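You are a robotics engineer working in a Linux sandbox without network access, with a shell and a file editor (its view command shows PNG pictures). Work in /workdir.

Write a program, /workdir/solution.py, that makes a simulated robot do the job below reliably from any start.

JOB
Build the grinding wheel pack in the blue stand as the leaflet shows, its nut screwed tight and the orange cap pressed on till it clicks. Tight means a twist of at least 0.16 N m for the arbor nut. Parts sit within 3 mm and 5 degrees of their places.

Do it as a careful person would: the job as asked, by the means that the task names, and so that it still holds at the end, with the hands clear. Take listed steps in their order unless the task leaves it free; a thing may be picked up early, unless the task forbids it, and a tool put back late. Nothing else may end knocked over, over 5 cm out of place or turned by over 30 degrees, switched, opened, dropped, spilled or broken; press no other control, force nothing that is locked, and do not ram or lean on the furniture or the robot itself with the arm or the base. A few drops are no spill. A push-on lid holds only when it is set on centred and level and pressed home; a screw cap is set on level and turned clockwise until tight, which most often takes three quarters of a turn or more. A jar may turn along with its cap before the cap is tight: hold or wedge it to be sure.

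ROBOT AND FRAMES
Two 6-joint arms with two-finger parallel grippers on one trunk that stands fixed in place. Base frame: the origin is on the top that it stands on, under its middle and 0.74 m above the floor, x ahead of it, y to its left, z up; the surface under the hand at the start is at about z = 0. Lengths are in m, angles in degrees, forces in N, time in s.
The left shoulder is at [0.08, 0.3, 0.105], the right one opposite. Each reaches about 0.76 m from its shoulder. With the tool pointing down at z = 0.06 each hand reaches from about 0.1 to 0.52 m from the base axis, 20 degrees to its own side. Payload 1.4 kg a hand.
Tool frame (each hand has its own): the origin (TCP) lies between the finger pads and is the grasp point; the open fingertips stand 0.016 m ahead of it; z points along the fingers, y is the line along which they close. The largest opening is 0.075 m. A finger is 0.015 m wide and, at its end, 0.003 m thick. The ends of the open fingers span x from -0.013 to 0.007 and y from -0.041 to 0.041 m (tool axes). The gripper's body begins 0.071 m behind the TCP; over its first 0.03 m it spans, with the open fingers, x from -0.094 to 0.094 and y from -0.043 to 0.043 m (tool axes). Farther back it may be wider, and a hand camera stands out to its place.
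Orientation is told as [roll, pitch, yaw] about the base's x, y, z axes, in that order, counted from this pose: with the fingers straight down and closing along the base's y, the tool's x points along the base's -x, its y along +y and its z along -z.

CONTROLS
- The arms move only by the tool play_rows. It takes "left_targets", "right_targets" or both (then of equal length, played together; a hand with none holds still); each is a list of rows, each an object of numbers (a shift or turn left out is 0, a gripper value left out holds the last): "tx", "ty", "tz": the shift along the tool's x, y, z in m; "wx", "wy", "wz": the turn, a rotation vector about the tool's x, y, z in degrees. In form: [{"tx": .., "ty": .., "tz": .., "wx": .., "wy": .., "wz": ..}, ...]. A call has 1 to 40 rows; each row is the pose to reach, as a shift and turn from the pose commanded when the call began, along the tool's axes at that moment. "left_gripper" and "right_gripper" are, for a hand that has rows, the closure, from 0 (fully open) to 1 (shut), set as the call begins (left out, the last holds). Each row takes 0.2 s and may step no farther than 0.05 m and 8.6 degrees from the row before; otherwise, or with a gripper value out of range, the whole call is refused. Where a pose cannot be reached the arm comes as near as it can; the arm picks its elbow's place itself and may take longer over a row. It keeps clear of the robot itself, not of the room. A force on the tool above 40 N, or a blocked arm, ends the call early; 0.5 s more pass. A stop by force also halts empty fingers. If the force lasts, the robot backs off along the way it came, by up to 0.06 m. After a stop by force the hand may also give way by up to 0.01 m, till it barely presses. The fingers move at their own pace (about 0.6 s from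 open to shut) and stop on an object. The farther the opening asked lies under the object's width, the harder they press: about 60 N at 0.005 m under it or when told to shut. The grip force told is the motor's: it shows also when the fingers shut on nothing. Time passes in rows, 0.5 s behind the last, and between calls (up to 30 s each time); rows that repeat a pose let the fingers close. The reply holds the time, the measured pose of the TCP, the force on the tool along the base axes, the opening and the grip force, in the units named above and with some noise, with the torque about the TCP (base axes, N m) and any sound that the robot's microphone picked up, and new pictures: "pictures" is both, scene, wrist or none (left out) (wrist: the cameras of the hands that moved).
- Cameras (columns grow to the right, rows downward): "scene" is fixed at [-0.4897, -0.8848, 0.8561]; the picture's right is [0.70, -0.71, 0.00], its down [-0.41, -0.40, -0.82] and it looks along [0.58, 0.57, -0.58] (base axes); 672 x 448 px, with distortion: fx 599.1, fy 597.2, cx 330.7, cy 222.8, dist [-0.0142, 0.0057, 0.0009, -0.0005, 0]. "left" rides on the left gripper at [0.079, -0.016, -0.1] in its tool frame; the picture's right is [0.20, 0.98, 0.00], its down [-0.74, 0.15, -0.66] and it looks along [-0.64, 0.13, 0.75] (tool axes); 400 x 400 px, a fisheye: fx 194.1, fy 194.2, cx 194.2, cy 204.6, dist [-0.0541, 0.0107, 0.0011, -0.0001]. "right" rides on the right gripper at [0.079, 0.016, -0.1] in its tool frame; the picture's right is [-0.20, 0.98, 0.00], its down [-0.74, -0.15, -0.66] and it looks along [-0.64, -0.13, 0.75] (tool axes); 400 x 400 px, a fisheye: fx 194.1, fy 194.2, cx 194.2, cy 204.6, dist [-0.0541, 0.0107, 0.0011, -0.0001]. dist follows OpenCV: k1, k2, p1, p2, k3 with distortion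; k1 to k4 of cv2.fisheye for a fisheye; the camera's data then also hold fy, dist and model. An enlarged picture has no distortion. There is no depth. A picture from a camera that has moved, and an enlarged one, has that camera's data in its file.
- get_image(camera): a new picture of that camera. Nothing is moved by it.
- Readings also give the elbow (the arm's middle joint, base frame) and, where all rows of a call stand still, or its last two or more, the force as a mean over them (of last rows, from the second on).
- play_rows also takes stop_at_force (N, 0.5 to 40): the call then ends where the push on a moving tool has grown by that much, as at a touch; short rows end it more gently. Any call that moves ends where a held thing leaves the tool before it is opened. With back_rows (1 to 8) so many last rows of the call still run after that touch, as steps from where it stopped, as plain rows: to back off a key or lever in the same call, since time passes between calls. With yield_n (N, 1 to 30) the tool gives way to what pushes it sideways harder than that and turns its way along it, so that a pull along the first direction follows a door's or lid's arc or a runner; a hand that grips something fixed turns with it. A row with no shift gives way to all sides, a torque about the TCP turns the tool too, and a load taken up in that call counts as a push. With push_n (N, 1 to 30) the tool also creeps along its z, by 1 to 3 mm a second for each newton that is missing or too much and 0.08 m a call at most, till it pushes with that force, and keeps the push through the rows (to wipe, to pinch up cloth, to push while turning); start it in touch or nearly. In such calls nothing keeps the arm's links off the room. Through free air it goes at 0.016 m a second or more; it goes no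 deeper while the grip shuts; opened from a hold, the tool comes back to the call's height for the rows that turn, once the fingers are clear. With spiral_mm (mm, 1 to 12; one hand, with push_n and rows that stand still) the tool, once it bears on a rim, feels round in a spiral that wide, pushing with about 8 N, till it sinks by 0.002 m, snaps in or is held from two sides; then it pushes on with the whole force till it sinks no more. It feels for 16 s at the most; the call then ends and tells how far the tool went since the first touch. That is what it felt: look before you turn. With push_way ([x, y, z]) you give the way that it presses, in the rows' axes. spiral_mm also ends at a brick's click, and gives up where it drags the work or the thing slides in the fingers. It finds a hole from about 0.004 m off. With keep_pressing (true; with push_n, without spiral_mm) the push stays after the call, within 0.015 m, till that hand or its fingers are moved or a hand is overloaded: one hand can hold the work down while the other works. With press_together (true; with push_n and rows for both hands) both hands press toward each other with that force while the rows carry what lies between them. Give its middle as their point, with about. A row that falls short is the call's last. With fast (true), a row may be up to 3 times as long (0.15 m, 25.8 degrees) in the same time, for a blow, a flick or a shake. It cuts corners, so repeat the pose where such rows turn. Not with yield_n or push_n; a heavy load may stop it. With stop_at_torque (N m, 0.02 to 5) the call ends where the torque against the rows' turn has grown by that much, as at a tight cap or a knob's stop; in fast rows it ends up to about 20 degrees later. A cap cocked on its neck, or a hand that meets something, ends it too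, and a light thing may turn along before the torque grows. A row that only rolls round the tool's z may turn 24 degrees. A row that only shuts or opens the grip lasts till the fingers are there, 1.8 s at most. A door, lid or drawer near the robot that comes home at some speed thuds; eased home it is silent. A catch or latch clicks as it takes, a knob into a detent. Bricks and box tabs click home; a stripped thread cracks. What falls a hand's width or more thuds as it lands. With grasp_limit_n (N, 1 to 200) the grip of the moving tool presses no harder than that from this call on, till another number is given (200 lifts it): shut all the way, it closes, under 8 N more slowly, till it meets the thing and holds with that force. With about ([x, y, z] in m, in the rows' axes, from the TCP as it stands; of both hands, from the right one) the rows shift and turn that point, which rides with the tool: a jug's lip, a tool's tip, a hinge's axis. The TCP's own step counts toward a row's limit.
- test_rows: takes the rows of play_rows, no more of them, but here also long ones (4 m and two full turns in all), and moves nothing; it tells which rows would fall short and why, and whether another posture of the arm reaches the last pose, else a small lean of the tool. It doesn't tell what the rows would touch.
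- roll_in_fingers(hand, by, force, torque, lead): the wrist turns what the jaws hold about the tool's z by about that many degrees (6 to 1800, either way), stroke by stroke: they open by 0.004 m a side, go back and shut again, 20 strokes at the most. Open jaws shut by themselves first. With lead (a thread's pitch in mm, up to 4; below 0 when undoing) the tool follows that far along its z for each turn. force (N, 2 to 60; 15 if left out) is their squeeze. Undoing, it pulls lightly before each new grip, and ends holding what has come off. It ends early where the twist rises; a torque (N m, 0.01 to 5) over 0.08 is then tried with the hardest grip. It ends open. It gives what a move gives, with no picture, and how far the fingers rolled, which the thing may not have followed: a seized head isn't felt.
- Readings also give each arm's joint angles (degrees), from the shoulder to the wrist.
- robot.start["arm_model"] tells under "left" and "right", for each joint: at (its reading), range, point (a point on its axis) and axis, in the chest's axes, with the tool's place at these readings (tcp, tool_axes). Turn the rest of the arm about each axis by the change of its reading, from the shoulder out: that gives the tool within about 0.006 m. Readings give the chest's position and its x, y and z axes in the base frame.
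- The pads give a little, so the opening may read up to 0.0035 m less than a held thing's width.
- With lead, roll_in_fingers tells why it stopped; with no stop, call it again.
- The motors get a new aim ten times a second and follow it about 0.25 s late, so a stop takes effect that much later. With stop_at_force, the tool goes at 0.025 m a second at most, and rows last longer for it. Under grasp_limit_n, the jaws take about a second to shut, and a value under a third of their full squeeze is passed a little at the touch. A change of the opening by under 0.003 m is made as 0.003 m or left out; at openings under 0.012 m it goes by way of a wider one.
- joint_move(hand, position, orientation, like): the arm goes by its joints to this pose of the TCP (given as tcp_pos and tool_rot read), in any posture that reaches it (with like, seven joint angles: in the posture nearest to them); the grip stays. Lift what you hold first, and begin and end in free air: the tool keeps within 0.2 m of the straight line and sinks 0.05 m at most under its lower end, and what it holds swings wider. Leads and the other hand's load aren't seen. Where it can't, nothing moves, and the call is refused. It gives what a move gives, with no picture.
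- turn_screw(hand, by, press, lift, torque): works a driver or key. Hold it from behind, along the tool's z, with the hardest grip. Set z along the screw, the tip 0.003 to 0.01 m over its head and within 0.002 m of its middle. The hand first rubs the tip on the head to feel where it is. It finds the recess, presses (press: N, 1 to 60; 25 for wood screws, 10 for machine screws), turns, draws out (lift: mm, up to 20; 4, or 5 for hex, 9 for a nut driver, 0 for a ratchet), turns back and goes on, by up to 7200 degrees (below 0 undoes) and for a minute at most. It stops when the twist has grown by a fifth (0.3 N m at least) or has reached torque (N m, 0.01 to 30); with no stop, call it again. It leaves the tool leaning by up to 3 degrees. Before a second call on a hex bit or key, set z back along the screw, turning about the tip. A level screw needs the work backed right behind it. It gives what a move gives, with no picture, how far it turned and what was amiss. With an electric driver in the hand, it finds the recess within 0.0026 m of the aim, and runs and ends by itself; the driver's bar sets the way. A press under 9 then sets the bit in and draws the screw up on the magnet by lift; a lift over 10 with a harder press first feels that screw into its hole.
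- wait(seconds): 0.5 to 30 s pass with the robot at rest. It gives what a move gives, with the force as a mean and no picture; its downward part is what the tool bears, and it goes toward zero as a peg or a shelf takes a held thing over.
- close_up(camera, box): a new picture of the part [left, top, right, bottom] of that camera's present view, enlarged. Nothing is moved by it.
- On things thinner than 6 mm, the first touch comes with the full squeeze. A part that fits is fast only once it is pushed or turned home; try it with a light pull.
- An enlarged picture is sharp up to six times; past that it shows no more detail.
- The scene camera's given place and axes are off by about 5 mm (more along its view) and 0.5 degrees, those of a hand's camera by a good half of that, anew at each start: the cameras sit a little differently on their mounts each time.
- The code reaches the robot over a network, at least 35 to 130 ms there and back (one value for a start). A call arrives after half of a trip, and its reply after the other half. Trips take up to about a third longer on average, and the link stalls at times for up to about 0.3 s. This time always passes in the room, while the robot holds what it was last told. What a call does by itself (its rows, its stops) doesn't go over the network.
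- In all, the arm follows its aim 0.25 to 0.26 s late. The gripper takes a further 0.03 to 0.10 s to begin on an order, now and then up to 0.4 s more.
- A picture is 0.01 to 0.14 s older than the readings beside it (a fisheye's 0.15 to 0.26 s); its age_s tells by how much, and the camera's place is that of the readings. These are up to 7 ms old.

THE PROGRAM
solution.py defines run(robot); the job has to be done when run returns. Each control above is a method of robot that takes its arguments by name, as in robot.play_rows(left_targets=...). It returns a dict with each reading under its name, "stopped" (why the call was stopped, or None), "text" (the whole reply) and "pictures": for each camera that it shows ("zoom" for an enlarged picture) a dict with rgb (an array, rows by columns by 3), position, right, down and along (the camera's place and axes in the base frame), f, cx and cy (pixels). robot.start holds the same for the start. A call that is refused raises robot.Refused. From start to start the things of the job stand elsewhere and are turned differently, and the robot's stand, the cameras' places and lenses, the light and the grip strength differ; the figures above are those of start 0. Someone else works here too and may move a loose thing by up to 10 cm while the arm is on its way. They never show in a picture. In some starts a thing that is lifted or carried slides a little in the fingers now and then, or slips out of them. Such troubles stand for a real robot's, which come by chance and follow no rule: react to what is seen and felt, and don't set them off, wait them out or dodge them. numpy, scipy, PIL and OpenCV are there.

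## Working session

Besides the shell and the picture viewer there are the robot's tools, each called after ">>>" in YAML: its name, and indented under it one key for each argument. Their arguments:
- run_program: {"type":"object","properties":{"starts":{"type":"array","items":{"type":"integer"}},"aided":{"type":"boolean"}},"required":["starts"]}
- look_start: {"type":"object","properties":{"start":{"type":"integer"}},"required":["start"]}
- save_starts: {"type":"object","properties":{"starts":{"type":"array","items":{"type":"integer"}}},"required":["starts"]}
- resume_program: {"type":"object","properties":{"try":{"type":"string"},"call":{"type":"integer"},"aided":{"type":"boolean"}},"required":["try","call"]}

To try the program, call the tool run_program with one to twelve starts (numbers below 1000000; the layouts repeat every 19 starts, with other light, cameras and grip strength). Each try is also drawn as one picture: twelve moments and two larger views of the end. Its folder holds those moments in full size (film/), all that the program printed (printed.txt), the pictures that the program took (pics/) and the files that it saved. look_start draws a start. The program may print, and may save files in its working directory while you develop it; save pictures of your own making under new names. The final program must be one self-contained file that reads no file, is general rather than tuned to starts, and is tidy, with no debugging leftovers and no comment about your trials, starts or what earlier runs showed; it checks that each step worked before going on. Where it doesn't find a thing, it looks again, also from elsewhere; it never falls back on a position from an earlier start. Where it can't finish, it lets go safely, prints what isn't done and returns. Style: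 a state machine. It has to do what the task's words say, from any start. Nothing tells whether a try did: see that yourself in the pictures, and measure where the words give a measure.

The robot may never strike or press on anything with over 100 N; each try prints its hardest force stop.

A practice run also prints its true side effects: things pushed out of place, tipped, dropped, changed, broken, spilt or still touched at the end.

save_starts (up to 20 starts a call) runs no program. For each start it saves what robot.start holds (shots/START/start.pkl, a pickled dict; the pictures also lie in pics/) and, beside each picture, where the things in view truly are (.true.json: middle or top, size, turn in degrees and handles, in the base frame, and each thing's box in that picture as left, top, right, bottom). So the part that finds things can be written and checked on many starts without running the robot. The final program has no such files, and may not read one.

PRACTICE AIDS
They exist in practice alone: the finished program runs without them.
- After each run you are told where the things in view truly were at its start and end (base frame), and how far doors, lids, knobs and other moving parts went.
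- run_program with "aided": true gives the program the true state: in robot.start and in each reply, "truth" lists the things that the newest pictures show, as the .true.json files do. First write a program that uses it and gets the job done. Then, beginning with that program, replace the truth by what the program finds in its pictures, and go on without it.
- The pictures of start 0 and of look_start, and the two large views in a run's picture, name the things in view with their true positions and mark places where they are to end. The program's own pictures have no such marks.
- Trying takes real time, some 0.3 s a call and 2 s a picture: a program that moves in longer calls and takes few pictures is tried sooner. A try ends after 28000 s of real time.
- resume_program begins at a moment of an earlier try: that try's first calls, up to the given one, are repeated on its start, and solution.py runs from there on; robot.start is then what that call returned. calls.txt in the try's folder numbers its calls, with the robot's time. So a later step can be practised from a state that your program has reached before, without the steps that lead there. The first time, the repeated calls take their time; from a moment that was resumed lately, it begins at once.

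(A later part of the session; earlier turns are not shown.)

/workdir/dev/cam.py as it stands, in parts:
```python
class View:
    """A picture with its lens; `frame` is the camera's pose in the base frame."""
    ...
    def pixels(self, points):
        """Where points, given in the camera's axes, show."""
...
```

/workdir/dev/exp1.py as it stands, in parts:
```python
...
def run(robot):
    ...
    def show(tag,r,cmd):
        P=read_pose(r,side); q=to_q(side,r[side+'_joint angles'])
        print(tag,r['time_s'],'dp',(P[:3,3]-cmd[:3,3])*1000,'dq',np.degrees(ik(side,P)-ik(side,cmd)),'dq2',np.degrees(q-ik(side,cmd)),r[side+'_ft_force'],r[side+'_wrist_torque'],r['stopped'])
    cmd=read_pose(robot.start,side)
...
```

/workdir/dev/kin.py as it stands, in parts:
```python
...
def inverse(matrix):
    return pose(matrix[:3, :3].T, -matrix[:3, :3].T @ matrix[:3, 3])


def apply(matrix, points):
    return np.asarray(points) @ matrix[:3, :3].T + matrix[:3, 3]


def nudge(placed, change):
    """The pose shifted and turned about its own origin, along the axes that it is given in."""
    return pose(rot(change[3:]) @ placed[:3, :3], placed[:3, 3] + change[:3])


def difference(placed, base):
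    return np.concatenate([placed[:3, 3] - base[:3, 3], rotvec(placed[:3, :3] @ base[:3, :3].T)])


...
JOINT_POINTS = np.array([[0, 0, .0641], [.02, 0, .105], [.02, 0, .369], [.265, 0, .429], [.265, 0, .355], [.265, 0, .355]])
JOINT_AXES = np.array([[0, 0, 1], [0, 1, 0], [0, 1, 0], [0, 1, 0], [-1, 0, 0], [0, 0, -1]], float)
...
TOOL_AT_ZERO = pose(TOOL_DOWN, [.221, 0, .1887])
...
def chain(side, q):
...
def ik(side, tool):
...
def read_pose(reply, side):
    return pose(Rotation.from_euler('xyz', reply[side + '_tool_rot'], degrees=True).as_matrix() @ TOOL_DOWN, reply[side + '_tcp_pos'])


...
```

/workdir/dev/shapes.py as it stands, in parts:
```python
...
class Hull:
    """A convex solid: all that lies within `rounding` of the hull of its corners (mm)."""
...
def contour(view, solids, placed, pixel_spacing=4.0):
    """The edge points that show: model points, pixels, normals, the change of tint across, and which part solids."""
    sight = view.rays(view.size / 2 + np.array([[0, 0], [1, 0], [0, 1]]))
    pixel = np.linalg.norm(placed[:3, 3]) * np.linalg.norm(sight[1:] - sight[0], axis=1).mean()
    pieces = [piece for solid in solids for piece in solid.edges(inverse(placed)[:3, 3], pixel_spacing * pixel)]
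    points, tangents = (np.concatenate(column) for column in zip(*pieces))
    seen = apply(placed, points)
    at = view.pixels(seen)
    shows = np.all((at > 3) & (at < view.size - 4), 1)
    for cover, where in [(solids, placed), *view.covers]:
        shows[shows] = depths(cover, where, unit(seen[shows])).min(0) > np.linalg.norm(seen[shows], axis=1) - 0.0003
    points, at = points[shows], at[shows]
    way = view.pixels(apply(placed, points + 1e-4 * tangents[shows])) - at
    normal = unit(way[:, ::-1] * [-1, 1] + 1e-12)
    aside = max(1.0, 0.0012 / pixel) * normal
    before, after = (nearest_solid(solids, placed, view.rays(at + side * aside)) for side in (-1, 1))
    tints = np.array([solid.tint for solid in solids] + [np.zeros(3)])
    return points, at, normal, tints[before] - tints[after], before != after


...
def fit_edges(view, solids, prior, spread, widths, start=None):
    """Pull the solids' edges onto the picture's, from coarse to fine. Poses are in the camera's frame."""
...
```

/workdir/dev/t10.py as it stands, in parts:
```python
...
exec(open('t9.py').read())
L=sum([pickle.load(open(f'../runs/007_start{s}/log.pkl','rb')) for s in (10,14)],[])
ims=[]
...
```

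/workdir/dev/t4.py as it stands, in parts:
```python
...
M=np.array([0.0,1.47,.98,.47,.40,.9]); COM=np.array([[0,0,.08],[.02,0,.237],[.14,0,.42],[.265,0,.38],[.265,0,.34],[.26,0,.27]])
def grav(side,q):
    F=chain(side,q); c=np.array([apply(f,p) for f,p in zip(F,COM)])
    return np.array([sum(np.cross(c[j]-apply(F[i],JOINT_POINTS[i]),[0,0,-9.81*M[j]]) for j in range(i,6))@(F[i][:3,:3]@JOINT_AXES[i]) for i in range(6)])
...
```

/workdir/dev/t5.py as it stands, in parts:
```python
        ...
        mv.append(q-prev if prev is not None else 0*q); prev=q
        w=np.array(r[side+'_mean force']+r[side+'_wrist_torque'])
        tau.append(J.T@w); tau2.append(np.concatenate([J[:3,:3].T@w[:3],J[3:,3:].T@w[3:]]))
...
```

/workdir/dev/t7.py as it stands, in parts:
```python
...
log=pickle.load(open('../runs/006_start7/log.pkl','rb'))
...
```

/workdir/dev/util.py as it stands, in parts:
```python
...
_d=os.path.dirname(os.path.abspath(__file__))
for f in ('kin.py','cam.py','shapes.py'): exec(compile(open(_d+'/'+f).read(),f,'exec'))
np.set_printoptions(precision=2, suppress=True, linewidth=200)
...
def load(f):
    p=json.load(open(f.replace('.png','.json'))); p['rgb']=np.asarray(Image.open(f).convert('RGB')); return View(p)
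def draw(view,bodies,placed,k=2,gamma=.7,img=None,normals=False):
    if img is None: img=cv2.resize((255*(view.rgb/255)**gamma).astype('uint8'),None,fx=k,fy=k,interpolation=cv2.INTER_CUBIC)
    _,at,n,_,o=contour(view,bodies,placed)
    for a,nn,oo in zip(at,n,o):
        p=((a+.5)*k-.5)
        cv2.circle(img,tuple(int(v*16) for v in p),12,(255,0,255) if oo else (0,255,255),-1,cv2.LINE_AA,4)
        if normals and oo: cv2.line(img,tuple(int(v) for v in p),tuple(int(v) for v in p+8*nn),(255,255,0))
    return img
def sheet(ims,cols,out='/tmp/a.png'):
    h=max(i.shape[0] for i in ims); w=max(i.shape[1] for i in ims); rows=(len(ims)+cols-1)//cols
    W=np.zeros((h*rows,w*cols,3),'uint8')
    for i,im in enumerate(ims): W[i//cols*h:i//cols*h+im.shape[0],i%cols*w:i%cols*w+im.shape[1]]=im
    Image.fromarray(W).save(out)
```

View /tmp/a.png

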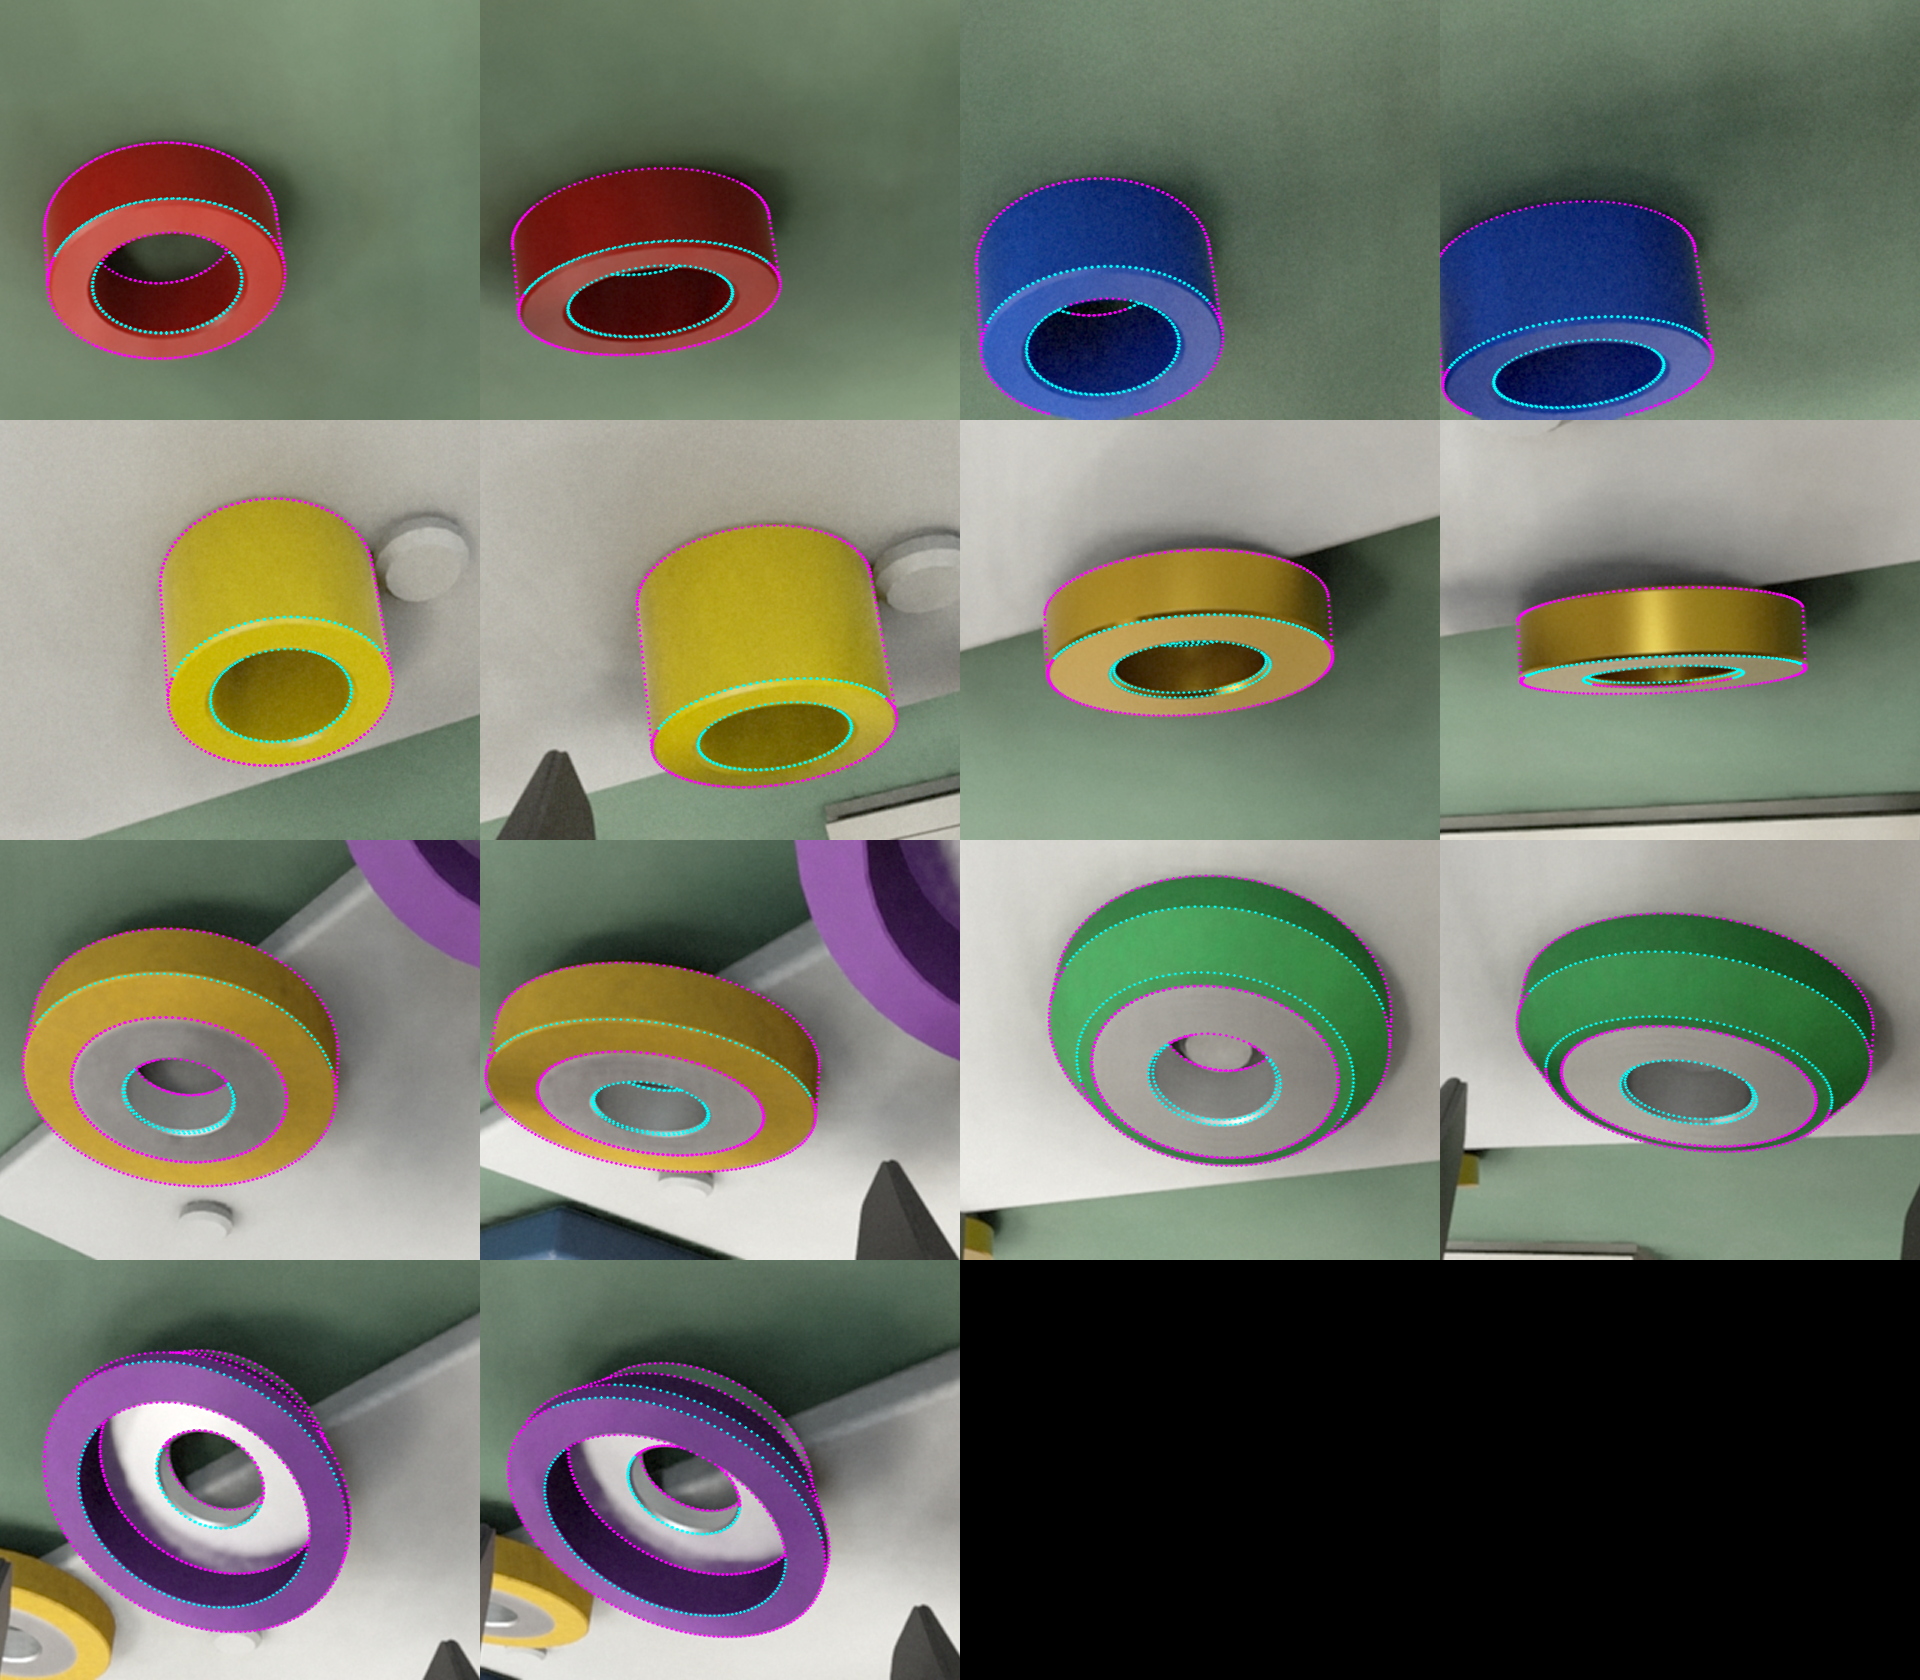

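```bash
cd /workdir/dev; cat exp3.py | head -30; cat > t11.py <<'EOF'
exec(open('util.py').read())
L=pickle.load(open('../runs/006_start7/log.pkl','rb'))
print([(i,[k for k in e.keys()] if isinstance(e,dict) else e[0]) for i,e in enumerate(L)][:3], len(L))
EOF
python t11.py; cat t7.py
```

```text
def run(robot):
    log=[]
    cmd={}
    def play(side,poses,**kw):
        r=robot.play_rows(**{side+'_targets':rows_for(cmd[side],poses)},**kw); cmd[side]=poses[-1]; return r
    for side,s in (('left',1),('right',-1)):
        cmd[side]=read_pose(robot.start,side)
        play(side,line(cmd[side],pose(tool_axes(0,np.radians(20)),cmd[side][:3,3]+[0.0,0,.11])))
        cmd[side]=pose(tool_axes(0,np.radians(25)),[.27,s*.3,.24])
        r=robot.joint_move(hand=side,position=list(cmd[side][:3,3]),orientation=euler(cmd[side]),like=from_q(side,ik(side,cmd[side])))
    side='right'
    sv=View(robot.start['pictures']['scene'])
    p=np.array([.2,-.52,.08]); d=unit(p-sv.told[:3,3]); s=unit(np.cross(d,UP)); z=np.cross(d,s)
    for name,R in (('back',np.array([-d,-s,z]).T),('side',np.array([-s,d,z]).T)):
        T=pose(R,p); q=ik(side,T); print(name,np.linalg.det(R),np.degrees(q),margin(q))
        for g in (0,.6):
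            P=jline(side,ik(side,cmd[side]),q)
            r=play(side,P+[P[-1]]*5,right_gripper=g)
            for c,h in (([-.03,0,-.09],.12),([0,0,0],.035)):
                pts=apply(inverse(sv.told),apply(T,c))+h*np.array([[1,1,0],[-1,-1,0]])
                zz=robot.close_up(camera='scene',box=sv.zoom_box(pts))
                log.append(dict(name=name,reply=r,pic=zz['pictures']['zoom']))
    for side in ('right','left'):
        T=pose(tool_axes(0,0),[.25,.3 if side=='left' else -.55,.12])
        for g in (0,.6,1):
            P=jline(side,ik(side,cmd[side]),ik(side,T))
            r=play(side,P+[P[-1]]*5,**{side+'_gripper':g})
            h=70 if g==0 else 38
            zz=robot.close_up(camera=side,box=[194-h,195-h,194+h,195+h])
            log.append(dict(name=side,reply=r,pic=zz['pictures']['zoom'])); print(r[side+'_finger_gap'],r[side+'_gripper_force'])
[(0, ['name', 'reply', 'pic']), (1, ['name', 'reply', 'pic']), (2, ['name', 'reply', 'pic'])] 14
from util import *
log=pickle.load(open('../runs/006_start7/log.pkl','rb'))
def plane(e,ax,a0,a1,z0,z1,k,off=0,grid=10):
    v=View(e['pic']); T=read_pose(e['reply'],'right')
    A,Z=np.meshgrid(np.arange(a0*k,a1*k)/k/1000,np.arange(z0*k,z1*k)/k/1000)
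    P=np.zeros(A.shape+(3,)); P[...,ax]=A; P[...,2]=Z; P[...,1-ax]=off
    im=(255*(sample(v.rgb,v.pixels(apply(inverse(v.told)@T,P)))/255)**.5).astype('uint8')
    for z in range(z0,z1,grid):
        cv2.putText(im,str(z),(2,int((z-z0)*k)+4),0,.35,(255,0,0))
        for a in range(a0,a1,grid): cv2.circle(im,(int((a-a0)*k),int((z-z0)*k)),1,(255,255,0),-1)
    for a in range(a0,a1,2*grid): cv2.putText(im,str(a),(int((a-a0)*k)-10,12),0,.35,(255,0,0))
    return im
sheet([plane(log[4],0,-130,110,-210,30,3),plane(log[0],1,-110,110,-210,30,3)],2)
sheet([cv2.resize((255*(e['pic']['rgb']/255)**.5).astype('uint8'),None,fx=1.2,fy=1.2) for e in log[8:]],3,'/tmp/b.png')
```

```bash
cd /workdir/dev; cat > t11.py <<'EOF'
exec(open('util.py').read())
L=[dict(e,side=e['name'],g=e['name']+'7') for e in pickle.load(open('../runs/006_start7/log.pkl','rb'))[8:]]
for s in (10,14): L+=[dict(e,g=e['side']+str(s)) for e in pickle.load(open(f'../runs/007_start{s}/log.pkl','rb'))[:2]]
def make(p,gap):
    t0,t1,z1,t2,x0,x1,x2,x3,dy=p
    tip=[(7,0,16),(7,t0,16),(7,t1,z1),(7,0,z1),(x0,0,16),(x1,0,4),(x2,0,z1)]
    root=[(7,t1,z1),(7,0,z1),(x2,0,z1),(7,t2,-55),(7,0,-55),(x3,0,-55)]
    return [Hull((np.array(c)+[0,gap*500+dy,0])*[1,s,1],(-1,-1,-1)) for s in (1,-1) for c in (tip,root)]
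p=np.array([2.5,6,-12,21,-5,-17,-31,-75,0.])
G=sorted({e['g'] for e in L}); U=np.array([1e3]*3+[57.3]*3)
M={}
for e in L:
    e['v']=View(e['pic']); e['gap']=e['reply'][e['side']+'_finger_gap']; e['P0']=inverse(e['v'].told)@read_pose(e['reply'],e['side'])
    f=fit_edges(e['v'],make(p,e['gap']),e['P0'],np.diag([.005]*3+[.0005]*3)**2,(20,12,8,5,3,2)); print(e['g'],e['gap'],difference(f.placed,e['P0'])*U,f.match)
    M.setdefault(e['g'],[f.placed,e['P0']])
n=len(p)
for w in (8,8,5,5,3.1,3.1,2,2,1.5,1.5,1.2):
    H=np.diag([.05]*n+[0,0,0,1e5,1e5,1e5]*len(G)); g=np.concatenate([np.zeros(n)]+[-difference(*M[k])*[0,0,0,1e5,1e5,1e5] for k in G])
    for e in L:
        v=e['v'];P=M[e['g']][0];B=make(p,e['gap'])
        e['m']=fit_edges(v,B,P,np.eye(6)*1e-16,(w,)).match
        pts,at,nm,ol,miss,tr=fit_edges.last; tr=tr*contour(v,B,P,3 if w<3 else 5)[3].any(1)[contour(v,B,P,3 if w<3 else 5)[4]|(w<=3)]/(2*w)
        f=lambda P,pts:((v.pixels(apply(P,pts)))*nm).sum(1)
        C=np.concatenate([b.corners for b in B]); I,J=np.triu_indices(len(C),1); d=C[J]-C[I]
        a=np.clip(((pts[:,None]-C[I])*d).sum(2)/((d*d).sum(1)+1e-15),0,1); k=np.linalg.norm(C[I]+a[...,None]*d-pts[:,None],axis=2).argmin(1); a=a[np.arange(len(k)),k][:,None]
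        A=np.zeros((len(pts),len(g))); o=n+6*G.index(e['g'])
        for j in range(n):
            C2=np.concatenate([b.corners for b in make(p+.01*np.eye(n)[j],e['gap'])]); A[:,j]=(f(P,C2[I[k]]*(1-a)+C2[J[k]]*a)-f(P,pts))/.01
        A[:,o:o+6]=np.stack([(f(nudge(P,s_),pts)-f(P,pts))/1e-5 for s_ in 1e-5*np.eye(6)],1)
        A*=tr[:,None]; H+=A.T@A; g+=A.T@(miss*tr)
    x=np.linalg.solve(H,g); p+=x[:n]
    for i,k in enumerate(G): M[k][0]=nudge(M[k][0],x[n+6*i:n+6*i+6])
print(p,[round(e['m'],2) for e in L])
for k in G: print(k,difference(*M[k])*U)
sheet([draw(e['v'],make(p,e['gap']),M[e['g']][0],k=1.5) for e in L[3:9]],3)
EOF
python t11.py
```

```text
right7 0.0746 [ 0.57 -1.67 -6.28 -0.   -0.    0.  ] 0.48526639934060356
right7 0.0301 [ 0.98 -6.11  0.91 -0.   -0.01 -0.01] 0.4020043941431909
right7 0.0 [ 0.77 -6.99 19.55 -0.   -0.   -0.  ] 0.34653215984923796
left7 0.075 [-0.73 -0.77 -2.88 -0.    0.   -0.  ] 0.5095880129942634
left7 0.0302 [-0.53 -2.38 -2.7  -0.    0.01  0.01] 0.48802614732953653
left7 0.0 [-0.77 -4.51 15.7  -0.   -0.   -0.  ] 0.3930428935801833
left10 0.0749 [-1.07 -1.2  -0.75 -0.01  0.    0.  ] 0.5216275765389738
right10 0.0749 [ 5.44 -0.94 -2.06 -0.    0.    0.  ] 0.4850853477744699
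left14 0.075 [-2.4   2.59 -1.59 -0.   -0.   -0.  ] 0.5091896124758981
right14 0.075 [-0.14  0.28 -2.35 -0.    0.   -0.  ] 0.44383946561266713
[  2.04   6.27  -9.91  24.54  -4.97 -15.61 -25.7  -53.13  -0.22] [0.47, 0.39, 0.47, 0.5, 0.38, 0.55, 0.62, 0.66, 0.65, 0.53]
left10 [-1.16 -1.55  0.01 -0.06  0.05  0.37]
left14 [-2.49  2.16 -0.8  -0.08  0.03  0.17]
left7 [-0.9  -0.13 -3.58 -0.05  0.09 -0.08]
right10 [ 5.61 -1.29 -1.42 -0.06 -0.02 -0.15]
right14 [-0.02  0.06 -1.79 -0.04  0.01 -0.24]
right7 [ 0.7  -0.82 -7.05 -0.    0.06 -0.05]
```

View /tmp/a.png

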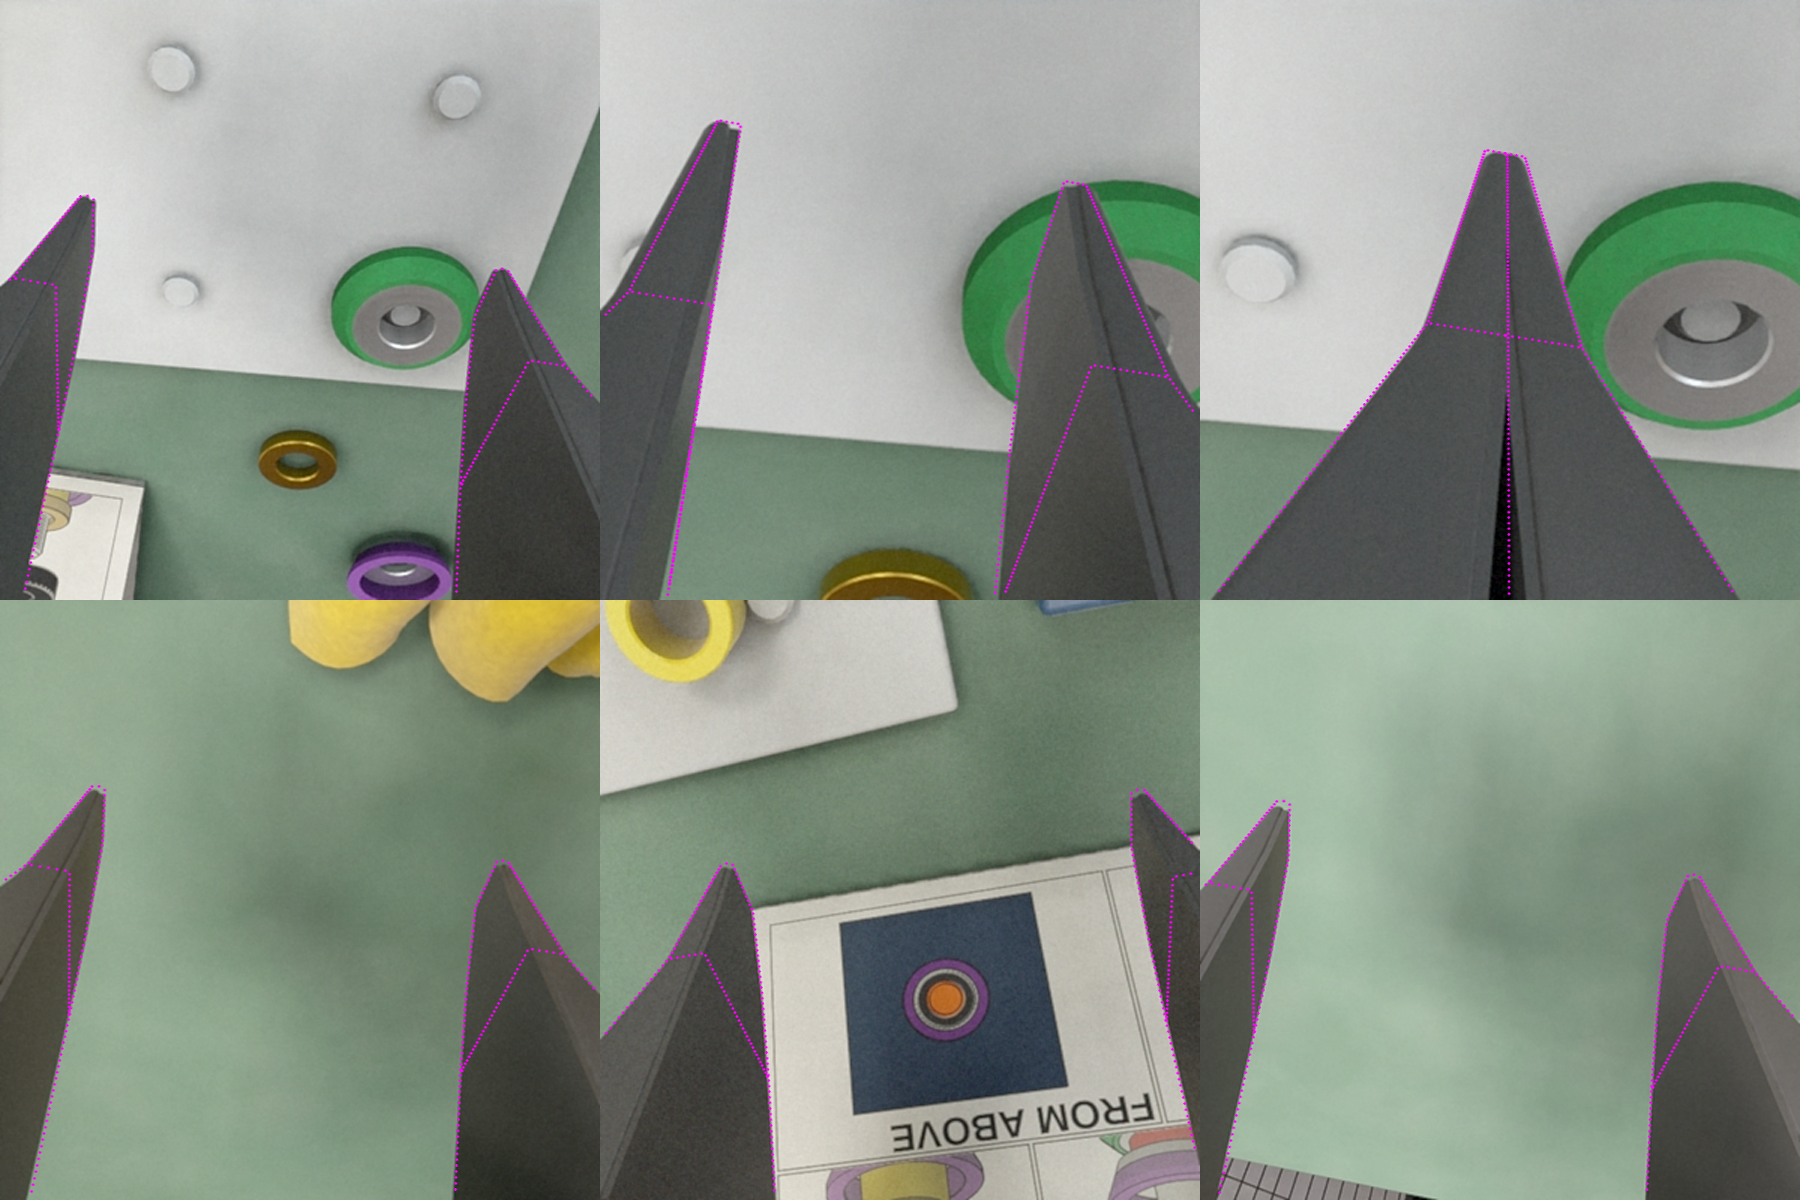

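```bash
cd /workdir/dev; python - <<'EOF'
s=open('shapes.py').read()
s=s.replace("""    return points, at, normal, tints[before] - tints[after], before != after""","""    change = tints[before] - tints[after]
    return points, at, normal, change, change.any(1) | ((before < 0) != (after < 0))""").replace("and which part solids","and which are borders")
open('shapes.py','w').write(s)
t=open('t11.py').read()
t=t.replace("def make(","L=[e for e in L if e['reply'][e['side']+'_finger_gap']>.01]\ndef make(").replace("p=np.array([2.5,6,-12,21,-5,-17,-31,-75,0.])","p=np.array([2.,6.3,-10,24.5,-5,-15.6,-25.7,-53,0.5])").replace("L[3:9]","L[:6]").replace("1.5,1.5,1.2","1.5,1.5,1.2,1.2,1.2,1,1,1,1").replace("(20,12,8,5,3,2)","(20,12,8,5,3.1,2)").replace("L[:6]],3)","L[:6]],3)").replace("k=1.5)","k=1.5)[50:450]")
open('t11.py','w').write(t)
EOF
python t11.py
```

```text
right7 0.0746 [ 0.74 -2.44 -3.09 -0.   -0.   -0.01] 0.7728349918457667
right7 0.0301 [ 0.72 -3.96 -0.28 -0.   -0.01 -0.01] 0.5903098476971714
left7 0.075 [-0.89 -1.62  0.57 -0.    0.    0.01] 0.8375213540789201
left7 0.0302 [-0.74 -2.39  2.38 -0.    0.01  0.01] 0.6701220328278367
left10 0.0749 [-1.29 -2.01  2.78 -0.    0.    0.01] 0.8184465374966489
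right10 0.0749 [ 5.75 -1.7   1.36 -0.   -0.   -0.  ] 0.837529436574674
left14 0.075 [-2.57  1.72  2.05 -0.    0.    0.  ] 0.8547588824708527
right14 0.075 [ 0.07 -0.4   0.92 -0.   -0.   -0.01] 0.7371351782818673
[  2.71   5.02   3.02  15.52  -4.07 -14.94 -15.65 -56.08   0.07] [0.65, 0.69, 0.71, 0.72, 0.72, 0.73, 0.76, 0.56]
left10 [-1.24 -1.01  1.78 -0.01 -0.01  0.21]
left14 [-2.64  2.9   0.8  -0.06 -0.02  0.05]
left7 [-0.91 -0.44 -0.79 -0.08 -0.06  0.02]
right10 [ 5.8  -0.67  0.1  -0.11 -0.   -0.11]
right14 [ 0.04  0.63  0.15  0.02  0.03 -0.06]
right7 [ 0.74 -1.21 -4.22  0.02  0.06 -0.11]
```

View /tmp/a.png

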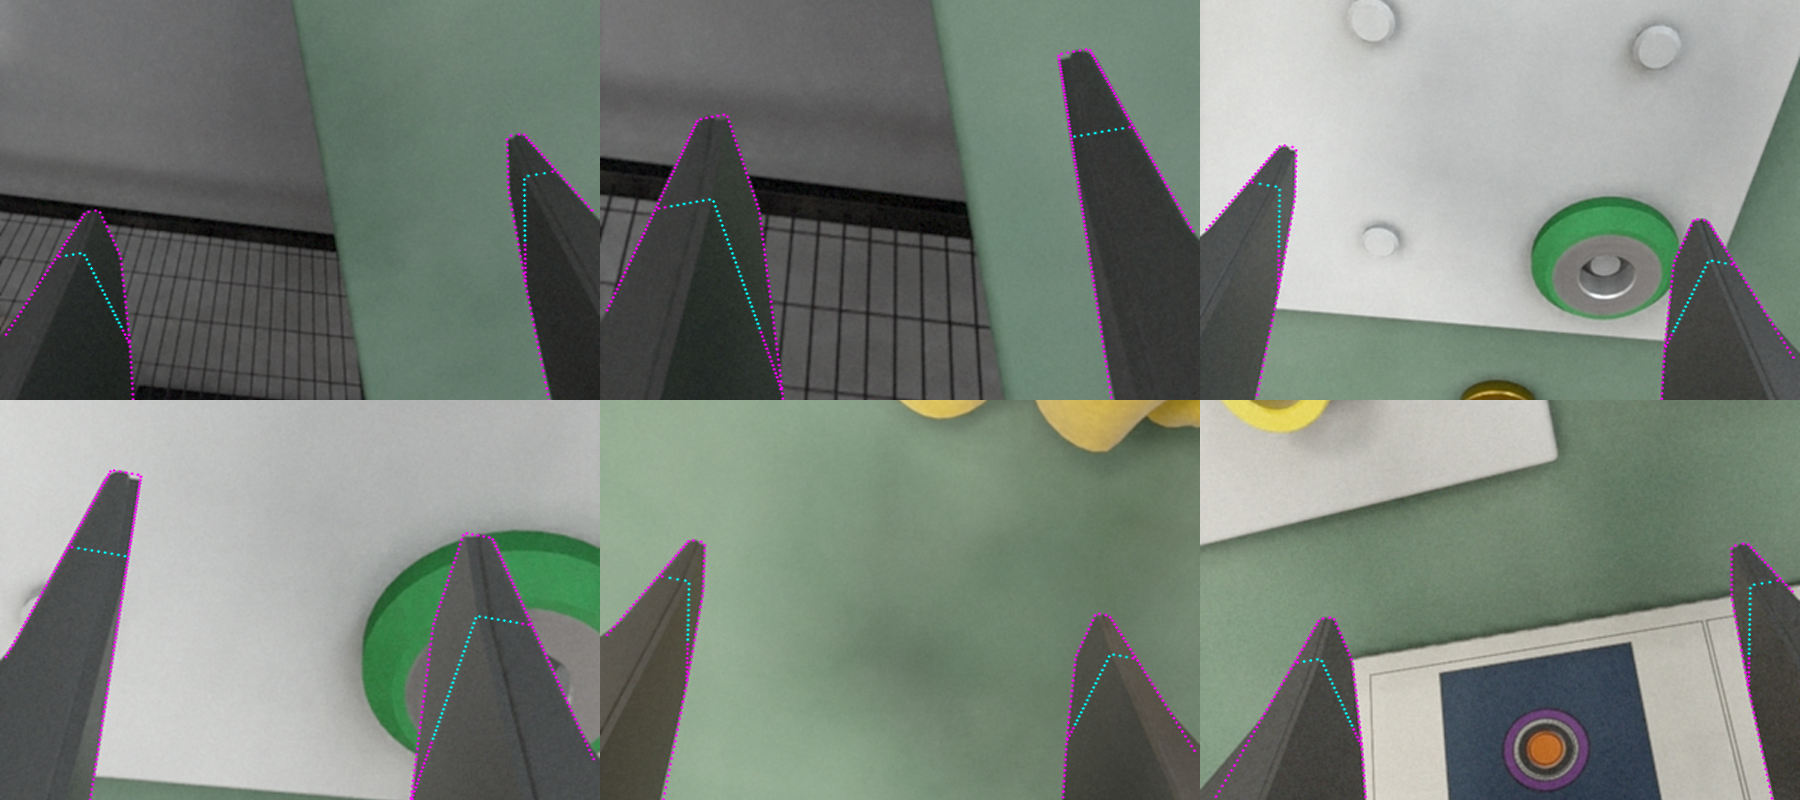

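```bash
cd /workdir/dev; cat t3.py; cat exp2.py | head -60; python t4.py 2>&1 | grep -A1 -E "===|\+play" | grep -v "^--" | grep -v ^mount
```

```text
from util import *
B=[Slab([-70,-70,3.5],[70,70,20],3,(0,-1,1)),Turned([(0,20),(30,20),(30,44.8),(15.1,44.8),(15.1,24),(0,24)])]
out={}
for st in (1,12,15):
    log=pickle.load(open(f'../runs/005_start{st}/log.pkl','rb'))
    t=[t for t in log[0]['truth'] if t['name']=='arbor stand'][0]
    S=pose(rot(UP*np.radians(t['yaw']+90)),[*t['centre'][:2],0])
    L=[]
    for e in log:
        v=View(e['pic']); P=inverse(v.told)@S
        Q,I,s=fit_edges(v,B,P,P,np.diag([.02]*3+[.08]*3)**2,widths=(25,20,12,6,3,1.5,1))
        L.append(dict(side=e['side'],Q=Q,I=I,s=s,told=v.told,cmd=e['cmd'],reply={k:x for k,x in e['reply'].items() if k!='pictures'}))
    out[st]=(S,L)
pickle.dump(out,open('cal.pkl','wb'))
import pickle, time
np.set_printoptions(precision=2, suppress=True, linewidth=200)
def rows_for(cmd, poses):
    out=[]
    for P in poses:
        D=inverse(cmd)@P
        w=np.degrees(rotvec(D[:3,:3]))
        out.append(dict(zip(('tx','ty','tz','wx','wy','wz'),[float(v) for v in (*D[:3,3],*w)])))
    return out
def line(A,B,step=.02,ang=6):
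    w=rotvec(A[:3,:3].T@B[:3,:3]); d=B[:3,3]-A[:3,3]
    n=max(1,int(np.ceil(max(np.linalg.norm(d)/step,np.degrees(np.linalg.norm(w))/ang))))
    return [pose(A[:3,:3]@rot(w*k/n),A[:3,3]+d*k/n) for k in range(1,n+1)]
def jline(side,qa,qb):
    for n in range(2,40):
        P=[fk(side,qa+(qb-qa)*k/n) for k in range(n+1)]
        if all(np.linalg.norm(a[:3,3]-b[:3,3])<.04 and np.linalg.norm(rotvec(a[:3,:3].T@b[:3,:3]))<np.radians(8) for a,b in zip(P,P[1:])): break
    return P[1:]
def run(robot):
    log=[]
    truth=robot.start['truth']
    st=[t for t in truth if t['name']=='arbor stand'][0]
    S=pose(rot(UP*np.radians(st['yaw']+90)),[*st['centre'][:2],0])
    corners=apply(S,[[x,y,z] for x in (-.08,.08) for y in (-.08,.08) for z in (0,.03)])
    cmd={}
    def play(side,poses,**kw):
        r=robot.play_rows(**{side+'_targets':rows_for(cmd[side],poses)},**kw); cmd[side]=poses[-1]; return r
    park={}
    for side,s in (('left',1),('right',-1)):
        cmd[side]=read_pose(robot.start,side)
        play(side,line(cmd[side],pose(tool_axes(0,np.radians(20)),cmd[side][:3,3]+[0.0,0,.11])))
        cmd[side]=park[side]=pose(tool_axes(0,np.radians(25)),[.27,s*.3,.24])
        r=robot.joint_move(hand=side,position=list(cmd[side][:3,3]),orientation=euler(cmd[side]),like=from_q(side,ik(side,cmd[side])))
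    rng=np.random.default_rng(1)
    for side in ('right','left'):
        v0=View(robot.start['pictures'][side]); mount=inverse(read_pose(robot.start,side))@v0.told
        n=0
        while n<36:
            p=S[:3,3]+[rng.uniform(-.14,.08),rng.uniform(-.15,.15),rng.uniform(.1,.25)]
            d=p-BASES[side]
            T=pose(tool_axes(np.arctan2(d[1],d[0])+rng.uniform(-1.1,1.1)*(n%2),rng.uniform(0,1))@rot(UP*rng.uniform(-.6,.6)*(n%4==3)),p)
            q=ik(side,T)
            if margin(q)<.06: continue
            pc=apply(inverse(T@mount),corners)
            uv=v0.pixels(pc)
            if uv[:,1].max()>185 or unit(pc)[:,2].min()<np.cos(np.radians(57)) or (T@mount)[2,3]<.1: continue
            P=jline(side,ik(side,cmd[side]),q)
            if min(x[2,3] for x in P)<.09: continue
            if max(apply(x,[[-.044,0,-.17],[-.044,.09,-.08],[-.044,-.09,-.08]])[:,0].max() for x in P)>.45: continue
            r=play(side,P+[P[-1]]*3)
            if r['stopped']: print(r['stopped']); break
            n+=1
            z=robot.close_up(camera=side,box=v0.zoom_box(apply(inverse(read_pose(r,side)@mount),corners)))
            r.pop('truth',None)
            log.append(dict(side=side,cmd=T,reply=r,pic=z['pictures']['zoom'],truth=truth))
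        play(side,jline(side,ik(side,cmd[side]),ik(side,park[side])))
    pickle.dump(log,open('log.pkl','wb'))
===== 1 right 36 told mount sd [0.17 0.2  0.19 0.03 0.03 0.03]
+play tcp resid [0.8  0.69 1.26 0.17 0.13 0.21] stand resid [1.03 1.11 0.5  0.19 0.23 0.15]
     tool [ 0.05 -1.67 -1.08  0.45 -0.32 -3.1 ] offs [-1.31  0.18 -1.25  3.03 -0.1  -0.13] flex [-0.    0.01  0.2  -0.11  0.45 -0.02] play [ 0.21 -0.02 -0.02  0.07  0.15  0.13]
===== 1 left 35 told mount sd [0.23 0.26 0.21 0.04 0.03 0.03]
+play tcp resid [0.85 1.79 1.58 0.2  0.4  0.19] stand resid [0.83 0.83 1.71 0.34 0.23 0.25]
     tool [-8.48  0.05  1.07 -0.23  0.35  1.89] offs [-1.12 -1.01  0.44 -1.07 -2.44  0.07] flex [0.   0.05 0.09 0.   0.16 0.17] play [0.25 0.13 0.05 0.03 0.17 0.19]
===== 12 right 36 told mount sd [0.19 0.24 0.22 0.05 0.03 0.04]
+play tcp resid [1.22 1.87 1.5  0.21 0.46 0.27] stand resid [1.33 1.23 1.84 0.33 0.34 0.31]
     tool [-0.45  5.81  2.09 -0.05  0.41  4.59] offs [-1.09 -0.35 -0.54  1.13 -0.33  0.2 ] flex [-0.    0.01  0.13 -0.05 -0.18 -0.02] play [0.02 0.02 0.   0.04 0.   0.04]
===== 12 left 36 told mount sd [0.28 0.25 0.2  0.04 0.04 0.04]
+play tcp resid [0.83 0.79 1.59 0.19 0.23 0.17] stand resid [0.89 1.16 0.86 0.3  0.18 0.15]
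     tool [ 5.04 -2.56 -5.96 -0.73 -0.19 -1.24] offs [ 1.08 -0.39 -0.32  0.37  1.4  -0.08] flex [-0.    0.06  0.15  0.04  0.12 -0.23] play [0.14 0.14 0.09 0.09 0.11 0.13]
===== 15 right 36 told mount sd [0.21 0.18 0.16 0.04 0.03 0.03]
+play tcp resid [0.59 1.37 1.55 0.11 0.33 0.13] stand resid [0.58 0.48 1.49 0.2  0.21 0.24]
     tool [-2.79  1.9   1.78 -0.18  0.16  3.01] offs [ 0.25 -0.85 -0.06  0.74  1.78  0.13] flex [ 0.    0.03  0.08 -0.02  0.23  0.01] play [0.19 0.08 0.04 0.06 0.15 0.1 ]
===== 15 left 33 told mount sd [0.24 0.16 0.21 0.04 0.04 0.04]
+play tcp resid [0.59 0.84 1.35 0.16 0.29 0.14] stand resid [0.82 0.89 1.22 0.22 0.17 0.22]
     tool [-2.67  5.2   1.02 -0.07  0.13  3.94] offs [-2.21 -1.01 -0.99 -1.73 -1.75  0.18] flex [ 0.    0.06  0.21 -0.24  0.17  0.15] play [0.16 0.06 0.1  0.15 0.09 0.04]
```

```bash
cd /workdir/dev; cat > t12.py <<'EOF'
from util import *
out=pickle.load(open('cal.pkl','rb'))
exec([l for l in open('t4.py') if l.startswith('M=')][0]); src=open('t4.py').read(); exec(src[src.index('def grav'):src.index('U=')])
def jac(side,q):
    F=chain(side,q); p=(F[-1]@TOOL_AT_ZERO)[:3,3]
    return np.array([[*np.cross(f[:3,:3]@a,p-apply(f,c)),*(f[:3,:3]@a)] for f,a,c in zip(F,JOINT_AXES,JOINT_POINTS)]).T
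for st,(S,L) in out.items():
  for side in ('right','left'):
    E=[e for e in L if e['side']==side]
    q=np.array([ik(side,read_pose(e['reply'],side)) for e in E]); c=np.array([ik(side,e['cmd']) for e in E])
    tau=np.array([jac(side,a).T@np.r_[e['reply'][side+'_ft_force'],e['reply'][side+'_wrist_torque']] for a,e in zip(q,E)])
    g=np.array([grav(side,a) for a in q])
    print(st,side)
    for j in range(6):
        A=np.c_[(q-c)[:,j],g[:,j],np.ones(len(q))]; x=np.linalg.lstsq(A,tau[:,j],rcond=1e-6)[0]
        d=np.degrees(c-q)[:,j]
        print('  ',j,x,'res %.3f'%(tau[:,j]-A@x).std(),'lead+ %.2f %.2f lead- %.2f %.2f'%(d[d>.2].mean(),d[d>.2].std(),d[d<-.2].mean(),d[d<-.2].std()))
EOF
python t12.py 2>/dev/null | head -29
```

```text
1 right
   0 [48.5   0.    0.06] res 0.276 lead+ 0.56 0.22 lead- -0.43 0.08
   1 [-22.8    0.13  -0.52] res 0.547 lead+ 0.90 0.26 lead- -0.67 0.23
   2 [89.84  0.11 -0.65] res 0.489 lead+ 0.95 0.16 lead- -1.37 0.22
   3 [-12.48  -2.31   2.63] res 0.725 lead+ 1.09 0.15 lead- -1.13 0.24
   4 [-7.08 -0.24  0.06] res 0.194 lead+ 0.99 0.24 lead- -0.84 0.18
   5 [10.    3.5  -0.02] res 0.073 lead+ 0.78 0.17 lead- -0.66 0.15
1 left
   0 [34.62  0.    0.07] res 0.237 lead+ 0.46 0.18 lead- -0.46 0.19
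   1 [-28.75   0.09  -0.21] res 0.362 lead+ 0.77 0.17 lead- -0.72 0.31
   2 [89.56  0.05 -0.29] res 0.408 lead+ 0.94 0.15 lead- -1.24 0.16
   3 [-30.76  -0.18   0.17] res 0.664 lead+ 1.38 0.19 lead- -1.36 0.33
   4 [-6.53 -0.05 -0.02] res 0.188 lead+ 0.88 0.14 lead- -0.85 0.28
   5 [ 5.76 -2.89  0.01] res 0.082 lead+ 0.83 0.21 lead- -0.83 0.22
12 right
   0 [ 4.17  0.   -0.14] res 0.384 lead+ 1.93 1.79 lead- -2.29 1.40
   1 [ 1.72  0.19 -0.88] res 0.534 lead+ 0.59 0.19 lead- -5.75 1.54
   2 [-0.76 -3.   19.07] res 1.222 lead+ 4.61 2.11 lead- -0.90 0.14
   3 [-5.32 -2.03  2.31] res 0.646 lead+ 1.46 0.17 lead- -3.26 1.78
   4 [-1.57 -0.21  0.07] res 0.187 lead+ 2.25 1.73 lead- -2.84 1.97
   5 [1.7  3.77 0.09] res 0.144 lead+ 4.48 2.22 lead- -0.99 0.33
12 left
   0 [31.27  0.    0.03] res 0.367 lead+ 0.43 0.15 lead- -0.51 0.21
   1 [-30.81   0.07  -0.27] res 0.533 lead+ 0.80 0.30 lead- -0.56 0.27
   2 [63.06 -0.66  4.16] res 0.769 lead+ 0.90 0.30 lead- -1.45 0.50
   3 [-19.06  -0.79   0.84] res 0.797 lead+ 1.11 0.32 lead- -1.12 0.42
   4 [-3.76 -0.01  0.04] res 0.201 lead+ 1.02 0.16 lead- -0.97 0.25
   5 [6.53 2.13 0.01] res 0.105 lead+ 0.75 0.18 lead- -0.73 0.27
15 right
```

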